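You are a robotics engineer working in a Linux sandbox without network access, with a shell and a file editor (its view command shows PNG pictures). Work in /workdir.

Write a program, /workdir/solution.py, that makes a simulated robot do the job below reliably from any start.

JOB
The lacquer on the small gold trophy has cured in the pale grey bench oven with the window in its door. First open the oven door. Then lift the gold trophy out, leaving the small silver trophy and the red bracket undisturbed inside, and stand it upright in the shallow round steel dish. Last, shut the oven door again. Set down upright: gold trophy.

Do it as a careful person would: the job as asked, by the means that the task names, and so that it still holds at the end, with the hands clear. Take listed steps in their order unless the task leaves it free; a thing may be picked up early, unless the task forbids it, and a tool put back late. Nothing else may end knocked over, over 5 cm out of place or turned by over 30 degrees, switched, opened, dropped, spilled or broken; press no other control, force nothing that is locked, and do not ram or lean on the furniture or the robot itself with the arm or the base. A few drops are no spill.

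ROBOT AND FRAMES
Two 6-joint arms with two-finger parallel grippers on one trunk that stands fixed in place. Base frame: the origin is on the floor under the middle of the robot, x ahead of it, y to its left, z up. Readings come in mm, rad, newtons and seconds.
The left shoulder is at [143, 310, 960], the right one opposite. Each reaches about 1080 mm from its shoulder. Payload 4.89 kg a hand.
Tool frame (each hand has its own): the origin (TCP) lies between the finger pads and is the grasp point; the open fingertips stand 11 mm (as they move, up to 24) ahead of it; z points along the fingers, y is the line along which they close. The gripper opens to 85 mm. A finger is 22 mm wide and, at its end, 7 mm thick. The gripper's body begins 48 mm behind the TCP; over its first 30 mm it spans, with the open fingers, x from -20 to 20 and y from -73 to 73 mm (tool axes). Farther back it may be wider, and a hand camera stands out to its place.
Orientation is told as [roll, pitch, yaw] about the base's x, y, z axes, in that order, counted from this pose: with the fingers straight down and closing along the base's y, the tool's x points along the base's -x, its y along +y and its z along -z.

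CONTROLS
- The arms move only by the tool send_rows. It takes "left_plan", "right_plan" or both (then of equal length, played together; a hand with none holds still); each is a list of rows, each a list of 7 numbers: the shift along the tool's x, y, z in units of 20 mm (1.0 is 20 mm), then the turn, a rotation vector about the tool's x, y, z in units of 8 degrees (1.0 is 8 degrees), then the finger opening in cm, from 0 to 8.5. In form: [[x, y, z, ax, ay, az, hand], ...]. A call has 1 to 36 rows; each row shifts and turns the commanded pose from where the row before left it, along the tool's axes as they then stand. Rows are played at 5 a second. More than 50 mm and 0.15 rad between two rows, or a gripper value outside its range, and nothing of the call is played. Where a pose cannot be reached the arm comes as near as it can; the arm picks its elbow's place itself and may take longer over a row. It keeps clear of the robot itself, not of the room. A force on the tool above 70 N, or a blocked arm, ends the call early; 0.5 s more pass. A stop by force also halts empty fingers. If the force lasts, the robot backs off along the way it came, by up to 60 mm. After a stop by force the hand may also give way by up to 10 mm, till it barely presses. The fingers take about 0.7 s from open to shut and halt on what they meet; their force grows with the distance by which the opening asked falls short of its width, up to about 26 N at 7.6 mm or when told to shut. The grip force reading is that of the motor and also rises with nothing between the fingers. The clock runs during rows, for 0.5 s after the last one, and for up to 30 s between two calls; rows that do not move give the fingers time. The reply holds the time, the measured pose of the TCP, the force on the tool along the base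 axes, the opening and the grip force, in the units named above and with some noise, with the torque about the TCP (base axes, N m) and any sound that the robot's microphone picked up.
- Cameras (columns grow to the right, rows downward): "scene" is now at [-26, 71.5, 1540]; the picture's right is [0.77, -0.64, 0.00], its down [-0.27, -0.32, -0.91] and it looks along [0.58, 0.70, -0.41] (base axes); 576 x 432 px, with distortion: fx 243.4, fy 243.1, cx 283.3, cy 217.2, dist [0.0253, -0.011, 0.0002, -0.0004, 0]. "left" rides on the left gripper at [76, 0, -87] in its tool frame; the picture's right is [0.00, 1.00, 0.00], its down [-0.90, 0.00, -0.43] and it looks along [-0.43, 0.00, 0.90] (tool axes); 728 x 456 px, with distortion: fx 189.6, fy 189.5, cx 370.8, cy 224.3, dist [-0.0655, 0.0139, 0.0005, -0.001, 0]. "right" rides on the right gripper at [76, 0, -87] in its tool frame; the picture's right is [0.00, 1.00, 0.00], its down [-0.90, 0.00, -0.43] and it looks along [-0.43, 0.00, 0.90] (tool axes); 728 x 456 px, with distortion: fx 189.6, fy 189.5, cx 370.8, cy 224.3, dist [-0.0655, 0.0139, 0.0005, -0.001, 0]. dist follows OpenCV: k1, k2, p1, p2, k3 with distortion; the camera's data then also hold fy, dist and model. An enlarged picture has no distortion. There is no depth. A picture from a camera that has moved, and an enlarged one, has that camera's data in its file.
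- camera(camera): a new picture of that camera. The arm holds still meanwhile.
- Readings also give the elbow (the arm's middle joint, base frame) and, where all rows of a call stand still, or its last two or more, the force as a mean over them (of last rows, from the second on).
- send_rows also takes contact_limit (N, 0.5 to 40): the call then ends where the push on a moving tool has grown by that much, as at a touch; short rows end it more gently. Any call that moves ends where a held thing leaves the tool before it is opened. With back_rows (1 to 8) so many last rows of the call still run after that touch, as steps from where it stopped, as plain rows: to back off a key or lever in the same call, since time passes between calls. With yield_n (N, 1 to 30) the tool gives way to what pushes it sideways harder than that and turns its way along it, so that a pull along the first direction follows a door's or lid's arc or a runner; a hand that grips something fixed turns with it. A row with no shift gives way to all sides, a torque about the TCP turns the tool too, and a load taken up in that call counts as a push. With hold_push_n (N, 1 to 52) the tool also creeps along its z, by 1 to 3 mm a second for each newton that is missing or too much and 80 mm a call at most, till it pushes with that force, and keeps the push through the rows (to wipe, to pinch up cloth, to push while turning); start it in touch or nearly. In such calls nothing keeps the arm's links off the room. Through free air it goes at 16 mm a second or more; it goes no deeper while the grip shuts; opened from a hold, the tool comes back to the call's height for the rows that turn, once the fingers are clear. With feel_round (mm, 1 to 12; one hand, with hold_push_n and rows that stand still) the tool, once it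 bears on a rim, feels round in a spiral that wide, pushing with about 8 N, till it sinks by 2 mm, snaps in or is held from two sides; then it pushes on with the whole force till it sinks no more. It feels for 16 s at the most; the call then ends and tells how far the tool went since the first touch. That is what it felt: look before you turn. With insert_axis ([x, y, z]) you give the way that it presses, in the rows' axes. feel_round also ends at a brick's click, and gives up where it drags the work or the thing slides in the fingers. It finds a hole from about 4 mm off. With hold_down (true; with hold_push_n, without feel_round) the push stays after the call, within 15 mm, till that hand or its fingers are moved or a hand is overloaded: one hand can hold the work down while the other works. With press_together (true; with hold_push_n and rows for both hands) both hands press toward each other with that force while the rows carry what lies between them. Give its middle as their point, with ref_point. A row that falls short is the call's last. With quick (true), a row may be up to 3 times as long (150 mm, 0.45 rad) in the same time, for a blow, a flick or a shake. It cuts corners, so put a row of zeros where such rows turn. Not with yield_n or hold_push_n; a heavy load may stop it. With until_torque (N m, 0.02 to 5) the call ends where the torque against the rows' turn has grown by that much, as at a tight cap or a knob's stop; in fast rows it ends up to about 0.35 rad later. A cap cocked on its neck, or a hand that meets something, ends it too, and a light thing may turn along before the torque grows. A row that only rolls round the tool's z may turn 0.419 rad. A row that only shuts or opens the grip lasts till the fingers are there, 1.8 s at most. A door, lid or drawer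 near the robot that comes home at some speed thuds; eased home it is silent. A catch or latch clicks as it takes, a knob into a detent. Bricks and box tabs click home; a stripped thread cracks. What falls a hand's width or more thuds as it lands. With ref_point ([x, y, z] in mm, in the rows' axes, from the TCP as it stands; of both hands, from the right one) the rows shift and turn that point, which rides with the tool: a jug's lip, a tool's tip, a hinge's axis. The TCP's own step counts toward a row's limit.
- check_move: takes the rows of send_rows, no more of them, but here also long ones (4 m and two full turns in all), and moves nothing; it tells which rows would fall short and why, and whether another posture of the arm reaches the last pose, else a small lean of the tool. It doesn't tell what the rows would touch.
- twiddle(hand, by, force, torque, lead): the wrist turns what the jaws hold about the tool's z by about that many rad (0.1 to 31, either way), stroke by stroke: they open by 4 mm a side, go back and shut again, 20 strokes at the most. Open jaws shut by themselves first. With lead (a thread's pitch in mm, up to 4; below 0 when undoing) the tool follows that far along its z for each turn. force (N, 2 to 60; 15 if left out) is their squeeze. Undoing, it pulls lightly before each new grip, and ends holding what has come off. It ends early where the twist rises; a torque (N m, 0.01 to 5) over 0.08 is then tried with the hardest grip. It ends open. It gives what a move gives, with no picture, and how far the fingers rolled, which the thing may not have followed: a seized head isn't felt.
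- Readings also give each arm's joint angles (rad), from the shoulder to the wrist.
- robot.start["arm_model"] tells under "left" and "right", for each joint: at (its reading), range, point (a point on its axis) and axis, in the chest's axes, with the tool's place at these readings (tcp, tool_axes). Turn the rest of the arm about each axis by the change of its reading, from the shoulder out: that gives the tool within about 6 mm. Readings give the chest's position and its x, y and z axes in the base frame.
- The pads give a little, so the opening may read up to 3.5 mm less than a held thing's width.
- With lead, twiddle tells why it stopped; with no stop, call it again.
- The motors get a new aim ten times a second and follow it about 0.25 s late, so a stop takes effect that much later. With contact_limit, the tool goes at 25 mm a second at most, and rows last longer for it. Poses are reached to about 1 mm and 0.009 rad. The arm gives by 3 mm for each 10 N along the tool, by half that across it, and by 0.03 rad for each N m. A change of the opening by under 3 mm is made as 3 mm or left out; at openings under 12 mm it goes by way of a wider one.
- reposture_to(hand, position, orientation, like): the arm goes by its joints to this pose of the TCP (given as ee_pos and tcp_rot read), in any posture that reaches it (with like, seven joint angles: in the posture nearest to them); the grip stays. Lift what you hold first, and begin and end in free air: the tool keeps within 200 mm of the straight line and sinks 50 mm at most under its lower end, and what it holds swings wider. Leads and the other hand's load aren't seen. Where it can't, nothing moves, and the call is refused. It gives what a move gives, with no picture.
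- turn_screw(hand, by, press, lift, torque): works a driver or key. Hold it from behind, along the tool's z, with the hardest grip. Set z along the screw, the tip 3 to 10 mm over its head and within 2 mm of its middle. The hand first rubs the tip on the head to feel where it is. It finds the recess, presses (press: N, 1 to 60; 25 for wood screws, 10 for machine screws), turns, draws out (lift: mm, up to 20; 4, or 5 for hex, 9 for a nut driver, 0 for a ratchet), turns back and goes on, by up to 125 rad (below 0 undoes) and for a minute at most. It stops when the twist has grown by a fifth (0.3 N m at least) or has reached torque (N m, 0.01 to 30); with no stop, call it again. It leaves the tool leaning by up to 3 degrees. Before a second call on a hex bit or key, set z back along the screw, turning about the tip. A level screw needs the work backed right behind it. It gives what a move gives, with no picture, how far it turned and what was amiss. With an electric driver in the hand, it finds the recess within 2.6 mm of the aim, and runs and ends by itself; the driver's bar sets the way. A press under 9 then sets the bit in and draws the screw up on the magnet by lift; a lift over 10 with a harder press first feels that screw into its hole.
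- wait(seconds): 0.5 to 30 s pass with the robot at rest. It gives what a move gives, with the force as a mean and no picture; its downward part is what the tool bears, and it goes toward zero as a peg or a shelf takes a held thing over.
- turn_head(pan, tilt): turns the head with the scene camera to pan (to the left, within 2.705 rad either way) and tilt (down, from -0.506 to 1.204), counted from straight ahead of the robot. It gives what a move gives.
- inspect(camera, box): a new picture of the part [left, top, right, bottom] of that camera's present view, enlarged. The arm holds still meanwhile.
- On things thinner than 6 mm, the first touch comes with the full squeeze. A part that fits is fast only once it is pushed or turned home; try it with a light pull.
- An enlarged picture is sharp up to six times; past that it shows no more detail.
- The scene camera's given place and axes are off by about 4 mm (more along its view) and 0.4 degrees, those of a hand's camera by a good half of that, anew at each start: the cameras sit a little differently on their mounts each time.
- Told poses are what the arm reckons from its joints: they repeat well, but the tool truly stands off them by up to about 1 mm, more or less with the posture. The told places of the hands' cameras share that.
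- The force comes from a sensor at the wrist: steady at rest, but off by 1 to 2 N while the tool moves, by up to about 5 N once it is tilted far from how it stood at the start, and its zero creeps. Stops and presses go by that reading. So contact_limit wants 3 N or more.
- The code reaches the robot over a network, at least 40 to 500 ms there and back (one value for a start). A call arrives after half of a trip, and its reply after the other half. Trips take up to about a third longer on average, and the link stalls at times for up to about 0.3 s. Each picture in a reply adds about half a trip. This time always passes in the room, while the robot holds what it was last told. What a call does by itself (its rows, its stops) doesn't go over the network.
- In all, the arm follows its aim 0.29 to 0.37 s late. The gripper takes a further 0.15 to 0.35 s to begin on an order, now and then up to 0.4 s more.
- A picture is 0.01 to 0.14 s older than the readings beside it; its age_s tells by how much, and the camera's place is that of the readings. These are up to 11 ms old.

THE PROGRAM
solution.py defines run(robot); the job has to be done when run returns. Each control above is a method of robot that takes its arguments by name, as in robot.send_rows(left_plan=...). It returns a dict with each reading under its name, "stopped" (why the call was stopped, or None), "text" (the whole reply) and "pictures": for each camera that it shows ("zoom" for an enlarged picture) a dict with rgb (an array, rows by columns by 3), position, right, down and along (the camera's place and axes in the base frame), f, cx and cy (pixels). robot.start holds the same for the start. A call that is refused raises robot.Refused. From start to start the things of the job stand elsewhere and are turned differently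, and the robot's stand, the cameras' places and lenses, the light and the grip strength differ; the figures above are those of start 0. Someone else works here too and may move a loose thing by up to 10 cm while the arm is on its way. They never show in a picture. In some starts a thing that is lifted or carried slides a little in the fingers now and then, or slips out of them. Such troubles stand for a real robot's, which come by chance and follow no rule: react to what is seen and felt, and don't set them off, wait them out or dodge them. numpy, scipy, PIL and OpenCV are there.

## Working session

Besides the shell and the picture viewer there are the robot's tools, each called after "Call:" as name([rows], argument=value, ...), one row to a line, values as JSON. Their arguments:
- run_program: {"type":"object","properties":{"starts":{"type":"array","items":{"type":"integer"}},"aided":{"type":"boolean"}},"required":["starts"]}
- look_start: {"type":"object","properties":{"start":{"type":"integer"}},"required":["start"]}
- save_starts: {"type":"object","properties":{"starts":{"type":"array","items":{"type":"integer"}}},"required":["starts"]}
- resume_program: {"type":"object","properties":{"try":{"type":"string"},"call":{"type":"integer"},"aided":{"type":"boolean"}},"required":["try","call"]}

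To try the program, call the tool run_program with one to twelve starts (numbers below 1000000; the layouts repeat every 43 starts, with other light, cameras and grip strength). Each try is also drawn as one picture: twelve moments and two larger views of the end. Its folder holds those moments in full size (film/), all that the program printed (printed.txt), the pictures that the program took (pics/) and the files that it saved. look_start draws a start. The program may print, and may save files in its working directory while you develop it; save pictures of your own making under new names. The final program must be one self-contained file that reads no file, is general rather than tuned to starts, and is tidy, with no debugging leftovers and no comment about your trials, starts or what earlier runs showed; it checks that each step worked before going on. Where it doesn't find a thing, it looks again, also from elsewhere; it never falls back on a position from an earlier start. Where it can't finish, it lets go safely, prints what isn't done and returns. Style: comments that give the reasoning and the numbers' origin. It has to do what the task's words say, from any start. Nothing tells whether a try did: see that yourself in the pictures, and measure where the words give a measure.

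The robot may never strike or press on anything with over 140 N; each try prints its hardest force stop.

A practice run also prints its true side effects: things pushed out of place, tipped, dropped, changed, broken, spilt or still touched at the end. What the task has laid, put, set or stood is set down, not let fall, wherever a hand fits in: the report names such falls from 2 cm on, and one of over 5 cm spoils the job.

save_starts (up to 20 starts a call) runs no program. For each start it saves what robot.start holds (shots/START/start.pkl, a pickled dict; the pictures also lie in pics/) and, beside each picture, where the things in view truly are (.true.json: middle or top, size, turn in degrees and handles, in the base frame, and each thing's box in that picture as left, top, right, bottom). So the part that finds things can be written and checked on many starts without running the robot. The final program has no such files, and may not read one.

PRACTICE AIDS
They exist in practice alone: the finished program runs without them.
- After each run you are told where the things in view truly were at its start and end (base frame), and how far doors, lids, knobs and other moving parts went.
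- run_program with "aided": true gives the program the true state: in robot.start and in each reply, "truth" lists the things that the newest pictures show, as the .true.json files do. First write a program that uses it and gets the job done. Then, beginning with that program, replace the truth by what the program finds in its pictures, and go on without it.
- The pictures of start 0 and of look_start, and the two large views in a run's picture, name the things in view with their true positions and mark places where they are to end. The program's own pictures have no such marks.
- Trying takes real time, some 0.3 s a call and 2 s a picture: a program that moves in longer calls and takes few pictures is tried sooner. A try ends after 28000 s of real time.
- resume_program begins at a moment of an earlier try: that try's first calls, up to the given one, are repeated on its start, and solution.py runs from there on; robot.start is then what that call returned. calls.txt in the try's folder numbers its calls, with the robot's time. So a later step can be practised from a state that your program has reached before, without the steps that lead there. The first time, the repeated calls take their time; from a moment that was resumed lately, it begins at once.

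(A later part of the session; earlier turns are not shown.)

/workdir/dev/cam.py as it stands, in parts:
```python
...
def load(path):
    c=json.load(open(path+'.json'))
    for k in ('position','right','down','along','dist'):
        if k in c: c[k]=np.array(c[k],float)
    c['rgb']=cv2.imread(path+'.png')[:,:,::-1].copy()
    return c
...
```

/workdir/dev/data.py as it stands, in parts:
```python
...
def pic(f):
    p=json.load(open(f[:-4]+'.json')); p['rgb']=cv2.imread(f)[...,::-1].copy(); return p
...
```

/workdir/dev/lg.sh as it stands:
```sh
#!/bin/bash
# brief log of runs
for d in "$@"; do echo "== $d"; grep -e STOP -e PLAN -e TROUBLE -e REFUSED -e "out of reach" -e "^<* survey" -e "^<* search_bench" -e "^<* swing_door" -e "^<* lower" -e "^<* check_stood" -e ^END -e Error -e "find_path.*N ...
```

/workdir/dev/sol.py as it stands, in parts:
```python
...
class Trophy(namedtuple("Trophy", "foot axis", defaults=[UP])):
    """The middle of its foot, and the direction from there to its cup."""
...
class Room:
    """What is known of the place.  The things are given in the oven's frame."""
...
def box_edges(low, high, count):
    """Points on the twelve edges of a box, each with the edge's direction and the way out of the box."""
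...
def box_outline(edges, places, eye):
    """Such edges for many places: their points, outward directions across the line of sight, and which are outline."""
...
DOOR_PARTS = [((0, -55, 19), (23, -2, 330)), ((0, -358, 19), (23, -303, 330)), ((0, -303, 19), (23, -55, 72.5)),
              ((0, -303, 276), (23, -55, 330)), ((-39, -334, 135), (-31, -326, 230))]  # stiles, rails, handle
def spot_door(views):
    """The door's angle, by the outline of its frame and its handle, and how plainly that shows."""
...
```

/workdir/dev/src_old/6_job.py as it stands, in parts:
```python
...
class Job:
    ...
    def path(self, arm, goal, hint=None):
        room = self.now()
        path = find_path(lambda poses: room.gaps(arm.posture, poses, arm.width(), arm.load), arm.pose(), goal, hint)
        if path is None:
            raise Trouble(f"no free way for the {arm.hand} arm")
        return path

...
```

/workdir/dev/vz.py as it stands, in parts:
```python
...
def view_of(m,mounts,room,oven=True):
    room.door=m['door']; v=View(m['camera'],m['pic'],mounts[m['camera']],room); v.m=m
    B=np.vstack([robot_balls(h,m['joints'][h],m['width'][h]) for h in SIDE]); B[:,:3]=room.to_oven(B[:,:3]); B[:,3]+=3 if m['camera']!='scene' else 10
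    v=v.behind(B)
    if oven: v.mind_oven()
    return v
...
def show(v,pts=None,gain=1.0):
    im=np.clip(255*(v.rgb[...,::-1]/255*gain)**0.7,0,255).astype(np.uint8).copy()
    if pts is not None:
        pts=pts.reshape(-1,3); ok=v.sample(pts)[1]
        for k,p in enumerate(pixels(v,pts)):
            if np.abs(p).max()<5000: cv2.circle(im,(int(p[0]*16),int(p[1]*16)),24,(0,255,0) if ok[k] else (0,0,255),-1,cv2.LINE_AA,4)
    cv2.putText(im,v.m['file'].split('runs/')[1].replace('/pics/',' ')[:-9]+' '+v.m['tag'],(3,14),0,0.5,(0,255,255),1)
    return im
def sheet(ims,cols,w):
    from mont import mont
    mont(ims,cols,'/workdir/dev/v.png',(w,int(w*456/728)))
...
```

```bash
cd /workdir; dev/lg.sh runs/032_start{0,4,6,7,59}
```

```text
== runs/032_start0
< swing_door cpu 2s door 63.4 clicks 0
< survey cpu 3s True gold [ 140.7 -169.4   96. ] true mid [ 142.1 -169.9  147.7] silver [ 203.  -232.7   96. ] [ 204.  -233.8  147.7] bracket [186.  -75.7   0. ]
PLAN L o y  0 p 29 r 179 h 88 s11 w66 [ -74.5 -478.1    4. ]
  #71 220s l send n29 cl3 [ -84.6 -474.5   98.1] F [-4.3, 3.3, 2.6] w 43.2 STOP touch row 19
  #74 224s l send n14 cl4 [ -84.8 -475.6   98.6] F [-3.9, 1.9, 0.4] w 42.9 STOP touch row 3
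  #77 228s l send n14 cl6 [ -85.1 -474.2   98. ] F [-4.5, 2.6, 2.8] w 42.9 STOP touch row 5
<< lower cpu 0s True
< check_stood cpu 1s None gold [ -73.6 -478.6    2.5] true mid [ -75.1 -477.8   55.7]
< swing_door cpu 2s door 0.1 clicks 1
END cpu 37 s, 94 calls
== runs/032_start4
< swing_door cpu 2s door 109.0 clicks 0
< survey cpu 3s True gold [181.1 -92.1  96. ] true mid [180.5 -92.9 148.1] silver [  63.3 -129.2   96. ] [  64.5 -128.6  148.1] bracket [ 237.4 -211.9    2.2]
PLAN RBu y 47 p 12 r   1 h104 s 4 w58 [  60. -250.   96.]
    find_path ends [110.1   6.4] [147  42] None 18.0s
PLAN R u y  6 p 23 r  14 h 94 s18 w56 [ -79.6 -494.6    4. ]
  #73 273s r send n29 cl3 [ -94.5 -495.   105.6] F [-1.8, 1.2, 2.4] w 43.9 STOP touch row 17
<< lower cpu 0s True
< check_stood cpu 1s None gold [ -84.5 -495.6    4.4] true mid [ -82.5 -495.3   56.1]
< swing_door cpu 2s door 0.0 clicks 1
END cpu 65 s, 92 calls
== runs/032_start6
< swing_door cpu 2s door 109.1 clicks 0
< survey cpu 3s True gold [183.5 -80.5  96. ] true mid [182.7 -81.  147.5] silver [ 174.8 -203.    96. ] [ 174.8 -203.   147.5] bracket [ 255.8 -241.4    0.9]
PLAN L u y 35 p 14 r 180 h 58 s19 w61 [  60. -130.   96.]
  #53 165s l send n25 cl3 [  39.6 -137.9  157.5] F [-3.4, -2.1, -0.2] w 37.8 STOP touch row 14
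<< lower cpu 0s True
<< survey cpu 3s True gold [  62.  -130.5   96. ] true mid [  61.1 -129.9  147.6] silver [ 174.5 -202.7   96. ] [ 175.1 -202.9  147.6] bracket [ 257.  -242.5    0.9]
< check_stood cpu 4s None gold [  62.  -130.5   96. ] true mid [  61.1 -129.9  147.6]
PLAN R u y -1 p 27 r   0 h 97 s 3 w85 [  -1.8 -636.2    4. ]
  #94 262s r send n29 cl3 [  -8.6 -637.2  105.5] F [3.6, -3.2, -0.6] w 46.1 STOP touch row 19
<< lower cpu 0s True
< check_stood cpu 1s None gold [  -0.2 -639.5    1.5] true mid [  -4.2 -638.8   55.6]
< swing_door cpu 2s door 0.0 clicks 1
END cpu 47 s, 111 calls
== runs/032_start7
< swing_door cpu 2s door 108.9 clicks 0
< survey cpu 3s True gold [  65.6 -210.5   96. ] true mid [  66.6 -210.8  148.6] silver [201.3 -98.1  96. ] [204.  -98.3 148.6] bracket [114.3 -97.4   3.3]
PLAN R u y  4 p 23 r  -0 h 97 s 5 w85 [ -43.7 -418.     4. ]
  #48 136s r send n9  [ -53.9 -276.8  184.2] F [2.9, 1.3, 4.3] w 26.8 STOP stopped in row 9 (right hand): the held thing left the tool; the commanded pose is now the measured one heard: thud
<< carry TROUBLE the gold trophy slipped out of the fingers
< put_down TROUBLE the gold trophy slipped out of the fingers
< search_bench cpu 3s True gold [ -55.5 -250.2   15.6] ax[-0.98 -0.18 0.05] true mid [-106.6 -260.1   19.6]
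PLAN R u y -1 p  9 r 179 h 61 s15 w76 [ -43.7 -418.1    4. ]
  #88 223s r send n29 cl3 [ -68.  -432.7   62.6] F [2.4, 1.8, 5.4] w 35.9 STOP touch row 18
<< lower cpu 0s True
< check_stood cpu 1s None gold [ -45.5 -418.1    2.8] true mid [ -47.2 -418.3   56.6]
< swing_door cpu 3s door 0.0 clicks 1
END cpu 44 s, 105 calls
== runs/032_start59
< swing_door cpu 2s door 109.0 clicks 0
< survey cpu 3s True gold [ 68.8 -53.3  96. ] true mid [ 68.2 -53.4 148. ] silver [ 139.9 -245.5   96. ] [ 140.  -245.5  148. ] bracket [ 227.2 -139.     6.2]
PLAN R u y 62 p 11 r 180 h 74 s18 w68 [ -99.1 -541.2    4. ]
  #59 174s r send n29 cl3 [-117.1 -547.    82.5] F [4.9, -0.6, 1.6] w 40.0 STOP touch row 19
<< lower cpu 0s True
<< search_bench cpu 3s True gold [-108.4 -539.3    4.3] true mid [-108.5 -540.1   56. ]
< check_stood cpu 4s None gold [-108.4 -539.3    4.3] true mid [-108.5 -540.1   56. ]
< swing_door cpu 3s door 0.2 clicks 1
END cpu 45 s, 89 calls
```

View /workdir/runs/032_start7/film.png

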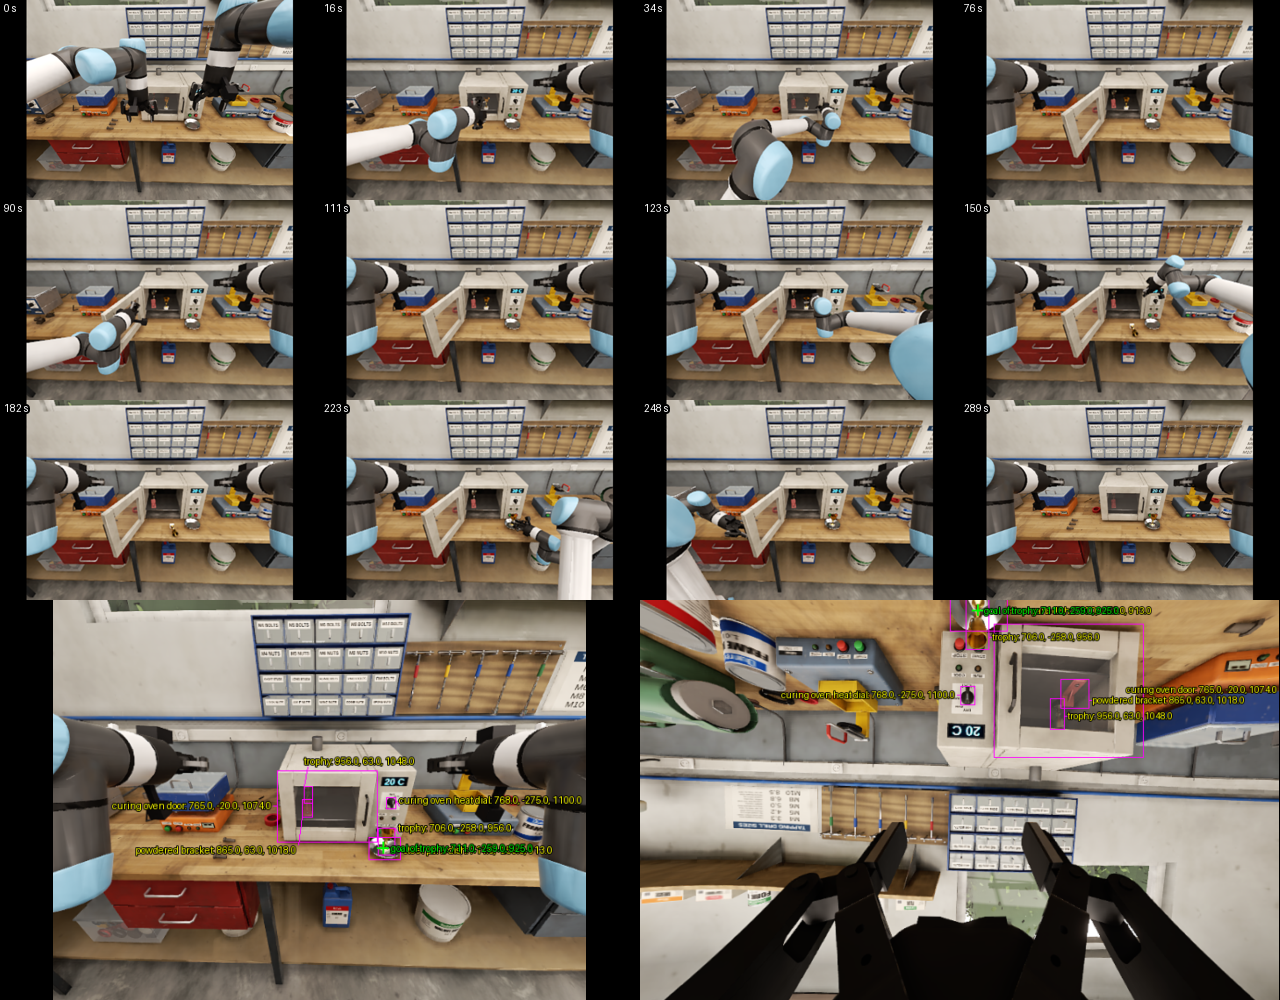

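```bash
cd /workdir; sed -n '/^> pick_up/,/^< check_stood/p' runs/032_start7/log.txt | grep -v "find_path\|^>" | cut -c1-170 | sed -n '14,200p'; echo; sed -n '/^>> lower/,/^<< lower/p' runs/032_start0/log.txt | cut -c1-110; echo;  sed -n '/^> put_down/,/^< check_stood/p' runs/032_start59/log.txt | grep -v "find_path\|^>" | cut -c1-170 | head -40
```

```text
    fit_trophy [  64.4 -211.5   96. ] plain 0.46 0.0s
    fit_trophy [  65.4 -210.5   96. ] plain 0.46 0.2s
<< check_gold cpu 0s None gold [  65.4 -210.5   96. ] true mid [  66.6 -210.8  148.6]
  #45 129s r send n5  [  61.1 -210.9  194.1] F [3.0, 1.0, 3.5] w 85.1  
  #46 131s r send n3  [  60.9 -211.   194.7] F [3.0, 0.6, 3.4] w 46.0  
  #47 132s r send n4 cl9 [  60.5 -210.9  204.9] F [2.6, 0.8, 0.6] w 46.0  
  #48 136s r send n9  [ -53.9 -276.8  184.2] F [2.9, 1.3, 4.3] w 26.8 STOP stopped in row 9 (right hand): the held thing left the tool; the commanded pose is now the meas
  #49 137s r send n3  [ -53.9 -276.9  184. ] F [3.5, 1.4, 4.1] w 0.0  
<< carry TROUBLE the gold trophy slipped out of the fingers
< put_down TROUBLE the gold trophy slipped out of the fingers
  #50 141s r send n15  [-304.8 -432.1  470.9] F [2.8, 1.0, 3.5] w 0.0  
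  #51 142s r repo n0  [-304.7 -431.9  470.8] F [2.9, 0.8, 3.4] w 0.0  
  #52 look scene [262, 216, 387, 310]
  #53 146s r send n15  [ -64.9 -222.1  300.1] F [1.7, -0.1, 0.8] w 0.0  
  #54 look right [158, 0, 530, 232]
  #55 150s r send n11  [ -64.8 -328.7  297.8] F [1.6, 1.0, 2.4] w 0.0  
  #56 look right [207, 0, 571, 227]
    fit_trophy [-146.2 -231.2    0. ] plain 0.06 0.1s
    fit_trophy [ -55.9 -250.2   15.5] ax[-0.98 -0.18 0.05] plain 0.44 0.1s
  #57 156s r send n14  [-304.5 -431.4  471.4] F [3.1, 0.7, 4.1] w 0.0  
  #58 look scene [271, 246, 367, 318]
  #59 160s r send n15  [-160.  -208.4  212.5] F [2.0, 0.2, 1.0] w 0.0  
  #60 look right [183, 1, 541, 225]
  #61 164s r send n13  [-161.7 -309.7  213.3] F [1.6, 1.5, 2.1] w 0.0  
  #62 look right [195, 4, 549, 226]
    fit_trophy [ -55.5 -250.2   15.6] ax[-0.98 -0.18 0.05] plain 0.40 0.2s
< search_bench cpu 3s True gold [ -55.5 -250.2   15.6] ax[-0.98 -0.18 0.05] true mid [-106.6 -260.1   19.6]
  #63 168s r send n14  [-304.2 -431.7  471.1] F [2.9, 0.9, 3.4] w 0.0  
  #64 look scene [311, 182, 533, 348]
    spot_dish [ -43.7 -418.1    4. ] 0.1s
< find_dish cpu 0s None dish [ -43.7 -418.1    4. ] [array([ -42.3, -419.3,   13.6])]
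PLAN R u y -1 p  9 r 179 h 61 s15 w76 [ -43.7 -418.1    4. ]
  #65 182s r send n3  [-304.1 -431.7  471.1] F [2.8, 0.8, 3.3] w 76.8  
  #66 186s r send n11  [-196.  -331.3  245.8] F [2.1, 0.4, 2.2] w 76.8  
  #67 look right [285, 51, 599, 248]
    fit_trophy [ -55.  -253.4   21. ] ax[-0.99 -0.12 -0.04] plain 0.36 0.0s
    fit_trophy [ -55.7 -250.2   17.9] ax[-0.98 -0.18 0.02] plain 0.39 0.2s
<< check_gold cpu 0s None gold [ -55.7 -250.2   17.9] ax[-0.98 -0.18 0.02] true mid [-106.6 -260.1   19.6]
  #68 189s r send n5  [-149.6 -290.3  151.7] F [1.2, 0.4, 1.6] w 76.8  
  #69 look right [196, 59, 652, 345]
    fit_trophy [ -55.1 -253.3   21.1] ax[-0.99 -0.13 -0.04] plain 0.33 0.0s
    fit_trophy [ -55.7 -250.2   17.9] ax[-0.98 -0.18 0.02] plain 0.38 0.2s
<< check_gold cpu 0s None gold [ -55.7 -250.2   17.9] ax[-0.98 -0.18 0.02] true mid [-106.6 -260.1   19.6]
  #70 191s r send n3  [-124.2 -267.8   94.5] F [0.9, 1.1, 1.2] w 76.8  
  #71 look right [0, 0, 728, 456]
    fit_trophy [ -55.2 -253.8   21.1] ax[-0.99 -0.14 -0.06] plain 0.30 0.0s
    fit_trophy [ -55.7 -250.3   17.9] ax[-0.98 -0.18 0.02] plain 0.37 0.2s
<< check_gold cpu 0s None gold [ -55.7 -250.3   17.9] ax[-0.98 -0.18 0.02] true mid [-106.6 -260.1   19.6]
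  #72 194s r send n4  [-118.  -261.5   33.7] F [0.9, 0.8, 0.5] w 76.8  
  #73 196s r send n3  [-117.8 -261.5   34. ] F [0.4, 0.4, 1.7] w 37.2  
  #74 199s r send n5 cl9 [-117.4 -261.5   47.3] F [0.9, 0.8, 0.1] w 36.9  
  #75 203s r send n10  [-117.7 -261.5   76.2] F [0.6, 0.2, -2.5] w 36.9  
  #76 look right [0, 0, 728, 456]
  #77 look scene [271, 233, 374, 310]
    fit_hold R u y -1 p  0 r 178 h 56 s19 w76 plain 0.35 0.5s
<< check_hold cpu 1s R u y -1 p  0 r 178 h 56 s19 w76 held [ -60.3 -252.6   64.9] ax[-0.98 -0.15 -0.14] mid [-111.2 -260.4   57.4] true [-108.6 -260.1   49.6]
  #78 210s r send n25  [ -85.3 -305.1  132. ] F [2.1, 2.0, 1.0] w 36.9  
  #79 look right [0, 0, 728, 456]
  #80 look scene [285, 215, 443, 334]
    fit_hold R u y -1 p  3 r 179 h 55 s23 w76 plain 0.35 0.2s
<<< check_hold cpu 0s R u y -1 p  3 r 179 h 55 s23 w76 held [ -48.9 -333.5   93. ] ax[-0.40 0.76 0.51] mid [ -69.8 -293.8  119.3] true [ -65.8 -292.2  115.6]
    spot_dish None 0.1s
<<< follow_dish cpu 0s False dish [ -43.7 -418.1    4. ] [array([ -42.3, -419.3,   13.6])]
  #81 214s r send n10  [ -59.3 -434.4  101.7] F [2.2, 1.7, 1.9] w 35.9  
  #82 look right [0, 1, 724, 456]
  #83 look scene [291, 218, 446, 334]
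    fit_hold R u y -1 p  7 r 179 h 54 s27 w76 plain 0.45 0.2s
<<< check_hold cpu 0s R u y -1 p  7 r 179 h 54 s27 w76 held [ -37.6 -412.9   46.7] ax[-0.05 -0.05 1.00] mid [ -40.3 -415.5   98.6] true [ -40.2 -415.3   98.6]
    spot_dish [ -45.8 -417.5    4. ] 0.1s
<<< follow_dish cpu 0s True dish [ -45.8 -417.5    4. ] [array([ -42.3, -419.3,   13.6])]
  #84 217s r send n4  [ -67.  -431.5  103.2] F [2.6, 1.6, 2.2] w 35.9  
  #85 look right [0, 0, 728, 456]
  #86 look scene [291, 218, 446, 334]
    fit_hold R u y -1 p  8 r 180 h 54 s28 w76 plain 0.47 0.2s
<<< check_hold cpu 0s R u y -1 p  8 r 180 h 54 s28 w76 held [ -42.1 -416.5   45.8] ax[-0.03 0.00 1.00] mid [ -43.5 -416.4   97.8] true [ -45.2 -417.3   97.6]
    spot_dish [ -45.8 -417.5    4. ] 0.1s
<<< follow_dish cpu 0s True dish [ -45.8 -417.5    4. ] [array([ -42.3, -419.3,   13.6])]
  #87 wait [2.3, 0.6, 1.8] [2.5, 1.5, 2.3]
  #88 223s r send n29 cl3 [ -68.  -432.7   62.6] F [2.4, 1.8, 5.4] w 35.9 STOP stopped in row 18 (right hand): the force on the tool changed by as much as was asked; the 
  #89 224s r send n3  [ -68.  -432.7   62.6] F [2.4, 1.9, 4.9] w 35.9  
  #90 wait [2.4, 0.5, 2.1] [2.4, 1.9, 5.0]
<< lower cpu 0s True
  #91 227s r send n3  [ -68.1 -432.6   62.5] F [2.7, 1.9, 4.8] w 82.1  
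<< release cpu 0s None gold [ -44.6 -417.6    4.6] true mid [ -47.2 -418.3   56.6]
  #92 230s r send n4  [-116.6 -450.5  141.1] F [2.9, 2.2, 4.5] w 82.1  
  #93 look right [112, 139, 580, 432]
  #94 235s r send n21  [-305.5 -430.3  471.2] F [3.2, 1.3, 3.1] w 82.1  
  #95 236s r repo n0  [-304.5 -431.3  471.2] F [3.0, 1.0, 3.4] w 82.1  
  #96 look scene [311, 224, 415, 302]
    fit_trophy [ -46.8 -419.4    3.5] ax[0.02 0.02 1.00] plain 0.41 0.1s
    fit_trophy [ -45.5 -418.1    2.8] plain 0.41 0.1s
    spot_dish [ -43.7 -419.8    4. ] 0.1s
<< follow_dish cpu 0s True dish [ -43.7 -419.8    4. ] [array([ -42.3, -419.3,   13.6])]
< check_stood cpu 1s None gold [ -45.5 -418.1    2.8] true mid [ -47.2 -418.3   56.6]

>> lower
  #70 wait [-4.1, 3.4, 0.5] [-0.9, 0.5, -0.1]
  #71 220s l send n29 cl3 [ -84.6 -474.5   98.1] F [-4.3, 3.3, 2.6] w 43.2 STOP stopped in row 19 (left hand):
  #72 221s l send n3  [ -84.6 -474.5   98.1] F [-3.9, 3.1, 2.0] w 43.2  
  #73 wait [-4.0, 2.8, 1.9] [-0.6, 0.2, -0.4]
  #74 224s l send n14 cl4 [ -84.8 -475.6   98.6] F [-3.9, 1.9, 0.4] w 42.9 STOP stopped in row 3 (left hand): 
  #75 225s l send n3  [ -84.8 -475.6   99. ] F [-3.8, 1.6, 0.4] w 42.9  
  #76 wait [-4.1, 1.5, 0.3] [-0.5, 0.2, -0.2]
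  #77 228s l send n14 cl6 [ -85.1 -474.2   98. ] F [-4.5, 2.6, 2.8] w 42.9 STOP stopped in row 5 (left hand): 
  #78 230s l send n3  [ -85.1 -474.2   98. ] F [-4.1, 2.2, 2.8] w 42.9  
  #79 wait [-4.3, 2.5, 2.5] [-0.7, 0.0, -0.2]
<< lower cpu 0s True

  #51 158s r send n2 cl9 [ 55.3 -78.  184.4] F [3.5, 1.0, -2.3] w 40.3  
  #52 164s r send n26  [ -97.2 -410.2  146.2] F [4.4, 0.0, -1.2] w 40.0  
  #53 look right [0, 0, 728, 456]
  #54 look scene [251, 196, 414, 318]
    fit_hold R u y 62 p 14 r 182 h 74 s17 w68 plain 0.37 0.2s
<<< check_hold cpu 0s R u y 62 p 14 r 182 h 74 s17 w68 held [ -75.7 -410.4   69. ] ax[-0.09 0.12 0.99] mid [ -80.6 -404.3  120.4] true [ -84.3 -405.1  121. ]
    spot_dish None 0.1s
<<< follow_dish cpu 0s False dish [ -99.1 -541.2    4. ] [array([ -97.5, -543.1,   13. ])]
  #55 168s r send n7  [-115.3 -545.8  124.4] F [5.3, 0.4, -2.4] w 40.0  
  #56 look right [0, 0, 728, 456]
  #57 look scene [260, 199, 418, 318]
    fit_hold R u y 62 p 14 r 182 h 75 s19 w68 plain 0.40 0.2s
<<< check_hold cpu 0s R u y 62 p 14 r 182 h 75 s19 w68 held [ -97.3 -540.7   44.3] ax[0.00 0.01 1.00] mid [ -97.3 -540.4   96.3] true [-102.5 -540.1   99. ]
    spot_dish [ -99.7 -541.1    4. ] 0.1s
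<<< follow_dish cpu 0s True dish [ -99.7 -541.1    4. ] [array([ -97.5, -543.1,   13. ])]
  #58 wait [0.7, 0.0, -1.1] [4.7, 0.3, -2.3]
  #59 174s r send n29 cl3 [-117.1 -547.    82.5] F [4.9, -0.6, 1.6] w 40.0 STOP stopped in row 19 (right hand): the force on the tool changed by as much as was asked; the
  #60 175s r send n3  [-117.1 -546.9   82.5] F [4.7, -0.6, 1.0] w 40.0  
  #61 wait [0.8, 0.1, -0.9] [4.9, -0.7, 1.4]
<< lower cpu 0s True
  #62 178s r send n3  [-117.2 -546.9   82.5] F [4.9, -0.7, 1.2] w 82.3  
<< release cpu 0s None gold [ -99.2 -540.7    2.5] true mid [-108.5 -540.1   56. ]
  #63 181s r send n5  [-163.9 -542.6  168.1] F [5.1, -0.4, 1.1] w 82.3  
  #64 look right [103, 148, 579, 446]
  #65 188s r send n26  [-355.5 -431.   470.7] F [5.1, -0.5, 0.8] w 82.3  
  #66 189s r repo n0  [-354.7 -432.3  470.8] F [4.5, -0.6, 0.7] w 82.3  
  #67 look scene [284, 209, 387, 287]
    fit_trophy [-134.8 -524.5   11.4] ax[0.31 -0.17 0.94] plain 0.37 0.1s
  #68 look scene [268, 197, 388, 287]
  #69 193s r send n14  [ -69.8 -491.8  303.8] F [1.9, -0.7, 0.7] w 82.3  
  #70 look right [174, 0, 531, 224]
  #71 196s r send n11  [ -68.9 -592.4  299. ] F [1.8, -0.1, 0.6] w 82.3  
  #72 look right [209, 0, 572, 227]
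    fit_trophy [-103.1 -541.7    0. ] plain 0.29 0.1s
    fit_trophy [ -37.8 -523.3    2.2] ax[-0.58 -0.79 0.21] plain 0.09 0.1s
  #73 203s r send n15  [-355.  -432.4  470.5] F [4.9, -0.9, 0.0] w 82.3  
  #74 look scene [286, 212, 382, 284]
  #75 207s r send n14  [-147.  -502.5  237.4] F [2.3, -1.0, 1.0] w 82.3  
  #76 look right [182, 0, 547, 228]
  #77 210s r send n12  [-154.5 -590.5  246.4] F [1.8, 0.0, 0.2] w 82.3  
```

```bash
cd /workdir; cat dev/vz.py | head -60; cat dev/off.py; cat dev/t5.py; cat dev/mont.py; ls runs/032_start7/pics | head -8; cat runs/032_start7/pics/021*.json | head -c 700
```

```text
from data import *
from sol import *
import time
def undist(p):
    K=np.array([[p['f'],0,p['cx']],[0,p['fy'],p['cy']],[0,0,1]]); q=dict(p); q['rgb']=cv2.undistort(p['rgb'],K,np.array(p['dist'])); del q['dist']; return q
def view_of(m,mounts,room,oven=True):
    room.door=m['door']; v=View(m['camera'],m['pic'],mounts[m['camera']],room); v.m=m
    B=np.vstack([robot_balls(h,m['joints'][h],m['width'][h]) for h in SIDE]); B[:,:3]=room.to_oven(B[:,:3]); B[:,3]+=3 if m['camera']!='scene' else 10
    v=v.behind(B)
    if oven: v.mind_oven()
    return v
def finger_views(d,mounts,room):
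    out=[]
    for h in SIDE:
        p=undist(pic(d+'/pics/000_%s.png'%h)); v=View(h,p,mounts[h],room)
        m=pickle.load(open(d+'/meta.pkl','rb')); z=[(a,f) for a,f in zip(m,sorted(glob.glob(d+'/pics/*_zoom.json'))) if a['camera']==h]
        if not z: continue
        a,f=z[0]; j=json.load(open(f)); P0,A=a['tool'][h]; Rc=A.T@np.c_[j['right'],j['down'],j['along']]; t=A.T@(j['position']-P0)
        A=v.told.axes@Rc.T; out.append((v,v.told.position-A@t,A))
    return out
def pixels(v,P):
    L=(P-v.eye)@v.axes; return v.told.centre+v.told.focal*L[...,:2]/np.maximum(L[...,2:],1e-3)
def show(v,pts=None,gain=1.0):
    im=np.clip(255*(v.rgb[...,::-1]/255*gain)**0.7,0,255).astype(np.uint8).copy()
    if pts is not None:
        pts=pts.reshape(-1,3); ok=v.sample(pts)[1]
        for k,p in enumerate(pixels(v,pts)):
            if np.abs(p).max()<5000: cv2.circle(im,(int(p[0]*16),int(p[1]*16)),24,(0,255,0) if ok[k] else (0,0,255),-1,cv2.LINE_AA,4)
    cv2.putText(im,v.m['file'].split('runs/')[1].replace('/pics/',' ')[:-9]+' '+v.m['tag'],(3,14),0,0.5,(0,255,255),1)
    return im
def sheet(ims,cols,w):
    from mont import mont
    mont(ims,cols,'/workdir/dev/v.png',(w,int(w*456/728)))
def fitted(d):
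    o,y,mounts=pickle.load(open('/workdir/dev/fits.pkl','rb'))[d]; return Room(o,y),mounts
def true_foot(room,t): return room.to_oven([*t['centre'][:2],t['foot_top_z'][0]])
if __name__=='__main__':
    ALL={}
    for d in RUNS:
        M=looks(d,['shut']); m=dict(M[0]); m['pic']=undist(pic(sorted(glob.glob(d+'/pics/00[1-9]_scene.png'))[0]))
        mounts={c:np.zeros(6) for c in('scene','left','right')}; room=Room(np.zeros(3),0.); t=time.time()
        x=spot_oven(view_of(m,mounts,room,False)); T=Room(m['origin'],m['yaw']); room.origin,room.yaw=x[:3],x[3]
        err=lambda: '%s %5.2f'%(T.to_oven(room.to_base([0,-180,0]))-[0,-180,0],np.degrees(room.yaw-T.yaw))
        print(d[-2:],err(),'%.1fs'%(time.time()-t),end=' | '); FV=finger_views(d,mounts,room)
        V=[view_of(M[0],mounts,room)]; q=fit_oven(room,mounts,V,FV,(20,12,7,5)); print('%.2f'%q,end=' | ')
        V+=[view_of(m,mounts,room) for m in M[1:]]; q=fit_oven(room,mounts,V,FV,(14,9,6,4)); print(err(),'%.2f'%q,end=' | ')
        V+=[view_of(m,mounts,room) for m in looks(d,['front','inside'])]; q=fit_oven(room,mounts,V,FV,(9,6,4)); print(err(),'%.2f'%q); ALL[d]=(room.origin,room.yaw,mounts)
    pickle.dump(ALL,open('fits.pkl','wb'))
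import sys,json,time,os; sys.path.insert(0,'/workdir/dev')
os.environ['OMP_NUM_THREADS']=os.environ['OPENBLAS_NUM_THREADS']='1'
from sol import *
np.set_printoptions(precision=2,suppress=True,linewidth=170)
LL=json.load(open('/workdir/dev/layouts.json'))
def room_of(k,door=109):
    L=LL[str(k)]; b=L['bracket']
    return Room(np.array(L['piv']),np.radians(L['ang']),np.radians(door),Trophy(np.r_[L['gold'][:2],SHELF]),Trophy(np.r_[L['silver'][:2],SHELF]),None if b is None else np.r_[b[:2],np.radians(b[2])],np.r_[L['dish'][:2],DISH_FLOOR])
def nm(p): return p.hand[0].upper()+' B'[p.back]+'uo'[p.over]
def gs(g): return '%s y%3.0f p%3.0f r%4.0f h%3.0f s%2.0f w%2.0f'%(nm(g.posture),*np.degrees(g[1:4]),*g[4:])
from off import *
import sol
def report(room,p):
    g=p.grasp; ci=room.clearance(g.posture,respace(p.way_in,3.),g.opening); W=respace(p.way_out,3.)
    co=replace(room,gold=None).clearance(g.posture,W,GRIP_WIDTH,load_of(g)).min()
    feet=room.to_oven(W[:,:3]+tool_axes(g.posture,W)@in_hand(g)[0][0]); out=feet[feet[:,0]<10]
    return '%s end %.1f in %.1f out %.1f %s len %d xmin %.0f zmean %.0f zmax %.0f'%(gs(g),ci[-1],ci.min(),co,'dish' if p.place.foot is room.dish else (p.place.foot,p.place.axis),3*len(W),feet[:,0].min(),out[:,2].mean() if len(out) else 0,feet[:,2].max())
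if __name__=='__main__':
  for k in map(int,sys.argv[1:]):
    room=room_of(k,64 if k==0 else 109); room.parked={h:home_joints(Posture(h,False,False)) for h in SIDE}
    t0=time.time(); p=plan_fetch(room)
    print(k,'NO' if p is None else report(room,p),'%.0fs'%(time.time()-t0),flush=True)
import sys,cv2,numpy as np
def mont(files,cols,out='dev/v.png',cell=(728,456),label=True):
    ims=[]
    for f in files:
        im=cv2.imread(f) if isinstance(f,str) else f
        s=min(cell[0]/im.shape[1],cell[1]/im.shape[0])
        im=cv2.resize(im,None,fx=s,fy=s,interpolation=cv2.INTER_AREA if s<1 else cv2.INTER_CUBIC)
        o=np.zeros((cell[1],cell[0],3),np.uint8);o[:im.shape[0],:im.shape[1]]=im[:cell[1],:cell[0]]
        if label and isinstance(f,str): cv2.putText(o,f.replace('runs/','').replace('pics/','').replace('.png',''),(3,14),0,0.45,(0,0,255),1)
        ims.append(o)
    while len(ims)%cols: ims.append(np.zeros_like(ims[0]))
    cv2.imwrite(out,np.vstack([np.hstack(ims[i:i+cols]) for i in range(0,len(ims),cols)]))
if __name__=='__main__':
    w=int(sys.argv[2]); mont(sys.argv[3:],int(sys.argv[1]),cell=(w,int(w*456/728)))
000_left.json
000_left.png
000_right.json
000_right.png
000_scene.json
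000_scene.png
006_zoom.json
006_zoom.pngcat: 'runs/032_start7/pics/021*.json': No such file or directory
```

```bash
cd /workdir; cat dev/data.py; cat > dev/nd.py <<'EOF'
# pictures of runs made with the full job (031 on)
import os; os.environ['OMP_NUM_THREADS']=os.environ['OPENBLAS_NUM_THREADS']='1'
from vz import *
def shots(d):
    M=pickle.load(open(d+'/meta.pkl','rb')); F=sorted(glob.glob(d+'/pics/*_zoom.png'),key=lambda f:int(os.path.basename(f).split('_')[0]))
    assert len(M)==len(F),(d,len(M),len(F))
    for m,f in zip(M,F): m['file']=f; m['stack']=m['tag']; m['tag']=m['stack'][-1] if m['stack'] else ''
    return M
def room_at(m):
    r=dict(m['room'])
    for k in('gold','silver'):
        if r[k] is not None: r[k]=Trophy(*r[k])
    return Room(**r)
def view(m,room=None,mounts=None,oven=True):
    m=dict(m); m['pic']=pic(m['file']); return view_of(m,mounts or m['mounts'],room or room_at(m),oven)
def runs(*pats): return [d for p in pats for d in sorted(glob.glob('/workdir/runs/'+p)) if os.path.exists(d+'/meta.pkl')]
EOF
cat > dev/h1.py <<'EOF'
from nd import *
ims=[]
for d in runs('03[12]_*'):
    for m in shots(d):
        if m['tag']=='look_at_door':
            v=view(m,oven=False); a,w,w2=spot_door([v]); print(d[-7:],'%.1f -> %.1f  %.2f %.2f'%(np.degrees(m['door']),np.degrees(a),w,w2))
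            edges=np.hstack([box_edges(*b,5) for b in DOOR_PARTS]); P,N,C=box_outline(edges,np.array([[0,0,0,-m['door']]]),v.eye)
            ims.append(show(v,P[C]))
sheet([ims[k] for k in (2,3,0,1,4,16)],3,520)
EOF
cd dev; python3 h1.py
```

```text
import sys,json,glob,pickle,os; sys.path.insert(0,'/workdir/dev')
os.environ['OMP_NUM_THREADS']=os.environ['OPENBLAS_NUM_THREADS']='1'
import numpy as np, cv2
np.set_printoptions(precision=2,suppress=True,linewidth=190)
RUNS=sorted(glob.glob('/workdir/runs/02[789]_*'),key=lambda d:int(d.split('start')[1]))
def pic(f):
    p=json.load(open(f[:-4]+'.json')); p['rgb']=cv2.imread(f)[...,::-1].copy(); return p
def looks(d,tags=None):
    M=pickle.load(open(d+'/meta.pkl','rb')); F=sorted(glob.glob(d+'/pics/*_zoom.png'))
    out=[]
    for m,f in zip(M,F):
        if tags is None or m['tag'] in tags:
            m['file']=f; m['pic']=pic(f); out.append(m)
    return out
def rz(a):
    c,s=np.cos(a),np.sin(a); return np.array([[c,-s,0],[s,c,0],[0,0,1.]])
def ortho(m,o,u,v,nu,nv,res=0.5):
    """picture on the plane o+a*u+b*v of the oven frame"""
    p=m['pic']; a,b=np.meshgrid(np.arange(0,nu,res),np.arange(0,nv,res))
    P=m['origin']+(np.array(o)+a[...,None]*np.array(u)+b[...,None]*np.array(v))@rz(m['yaw']).T
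    L=(P-p['position'])@np.c_[p['right'],p['down'],p['along']]
    px=(p['f']*L[...,:2]/np.maximum(L[...,2:],1)+[p['cx'],p['cy']]).astype(np.float32)
    return cv2.remap(p['rgb'],px[...,0],px[...,1],cv2.INTER_LINEAR)
_start1 108.9 -> 108.3  0.16 0.07
_start1 0.2 -> 0.1  0.17 0.14
_start0 63.4 -> 63.3  0.14 0.09
_start0 0.1 -> 0.4  0.15 0.10
_start3 108.8 -> 108.2  0.14 0.09
_start3 0.3 -> 0.2  0.16 0.15
_start4 109.0 -> 108.9  0.14 0.08
_start4 0.0 -> 0.6  0.16 0.13
start46 109.0 -> 108.9  0.15 0.08
start46 0.0 -> 0.2  0.17 0.15
start48 109.0 -> 108.7  0.14 0.09
start48 0.0 -> 0.4  0.16 0.14
_start5 108.9 -> 108.7  0.15 0.07
_start5 0.0 -> 0.4  0.17 0.15
start50 109.1 -> 109.0  0.14 0.08
start50 0.0 -> 0.4  0.15 0.11
start54 109.0 -> 108.2  0.17 0.06
start54 0.1 -> 0.2  0.16 0.13
start56 108.8 -> 107.8  0.07 0.06
start56 0.1 -> 0.4  0.18 0.12
start59 109.0 -> 108.7  0.16 0.07
start59 0.2 -> 0.4  0.15 0.12
_start6 109.1 -> 108.9  0.14 0.08
_start6 0.0 -> 0.4  0.18 0.16
_start7 108.9 -> 108.7  0.15 0.08
_start7 0.0 -> 0.4  0.14 0.10
```

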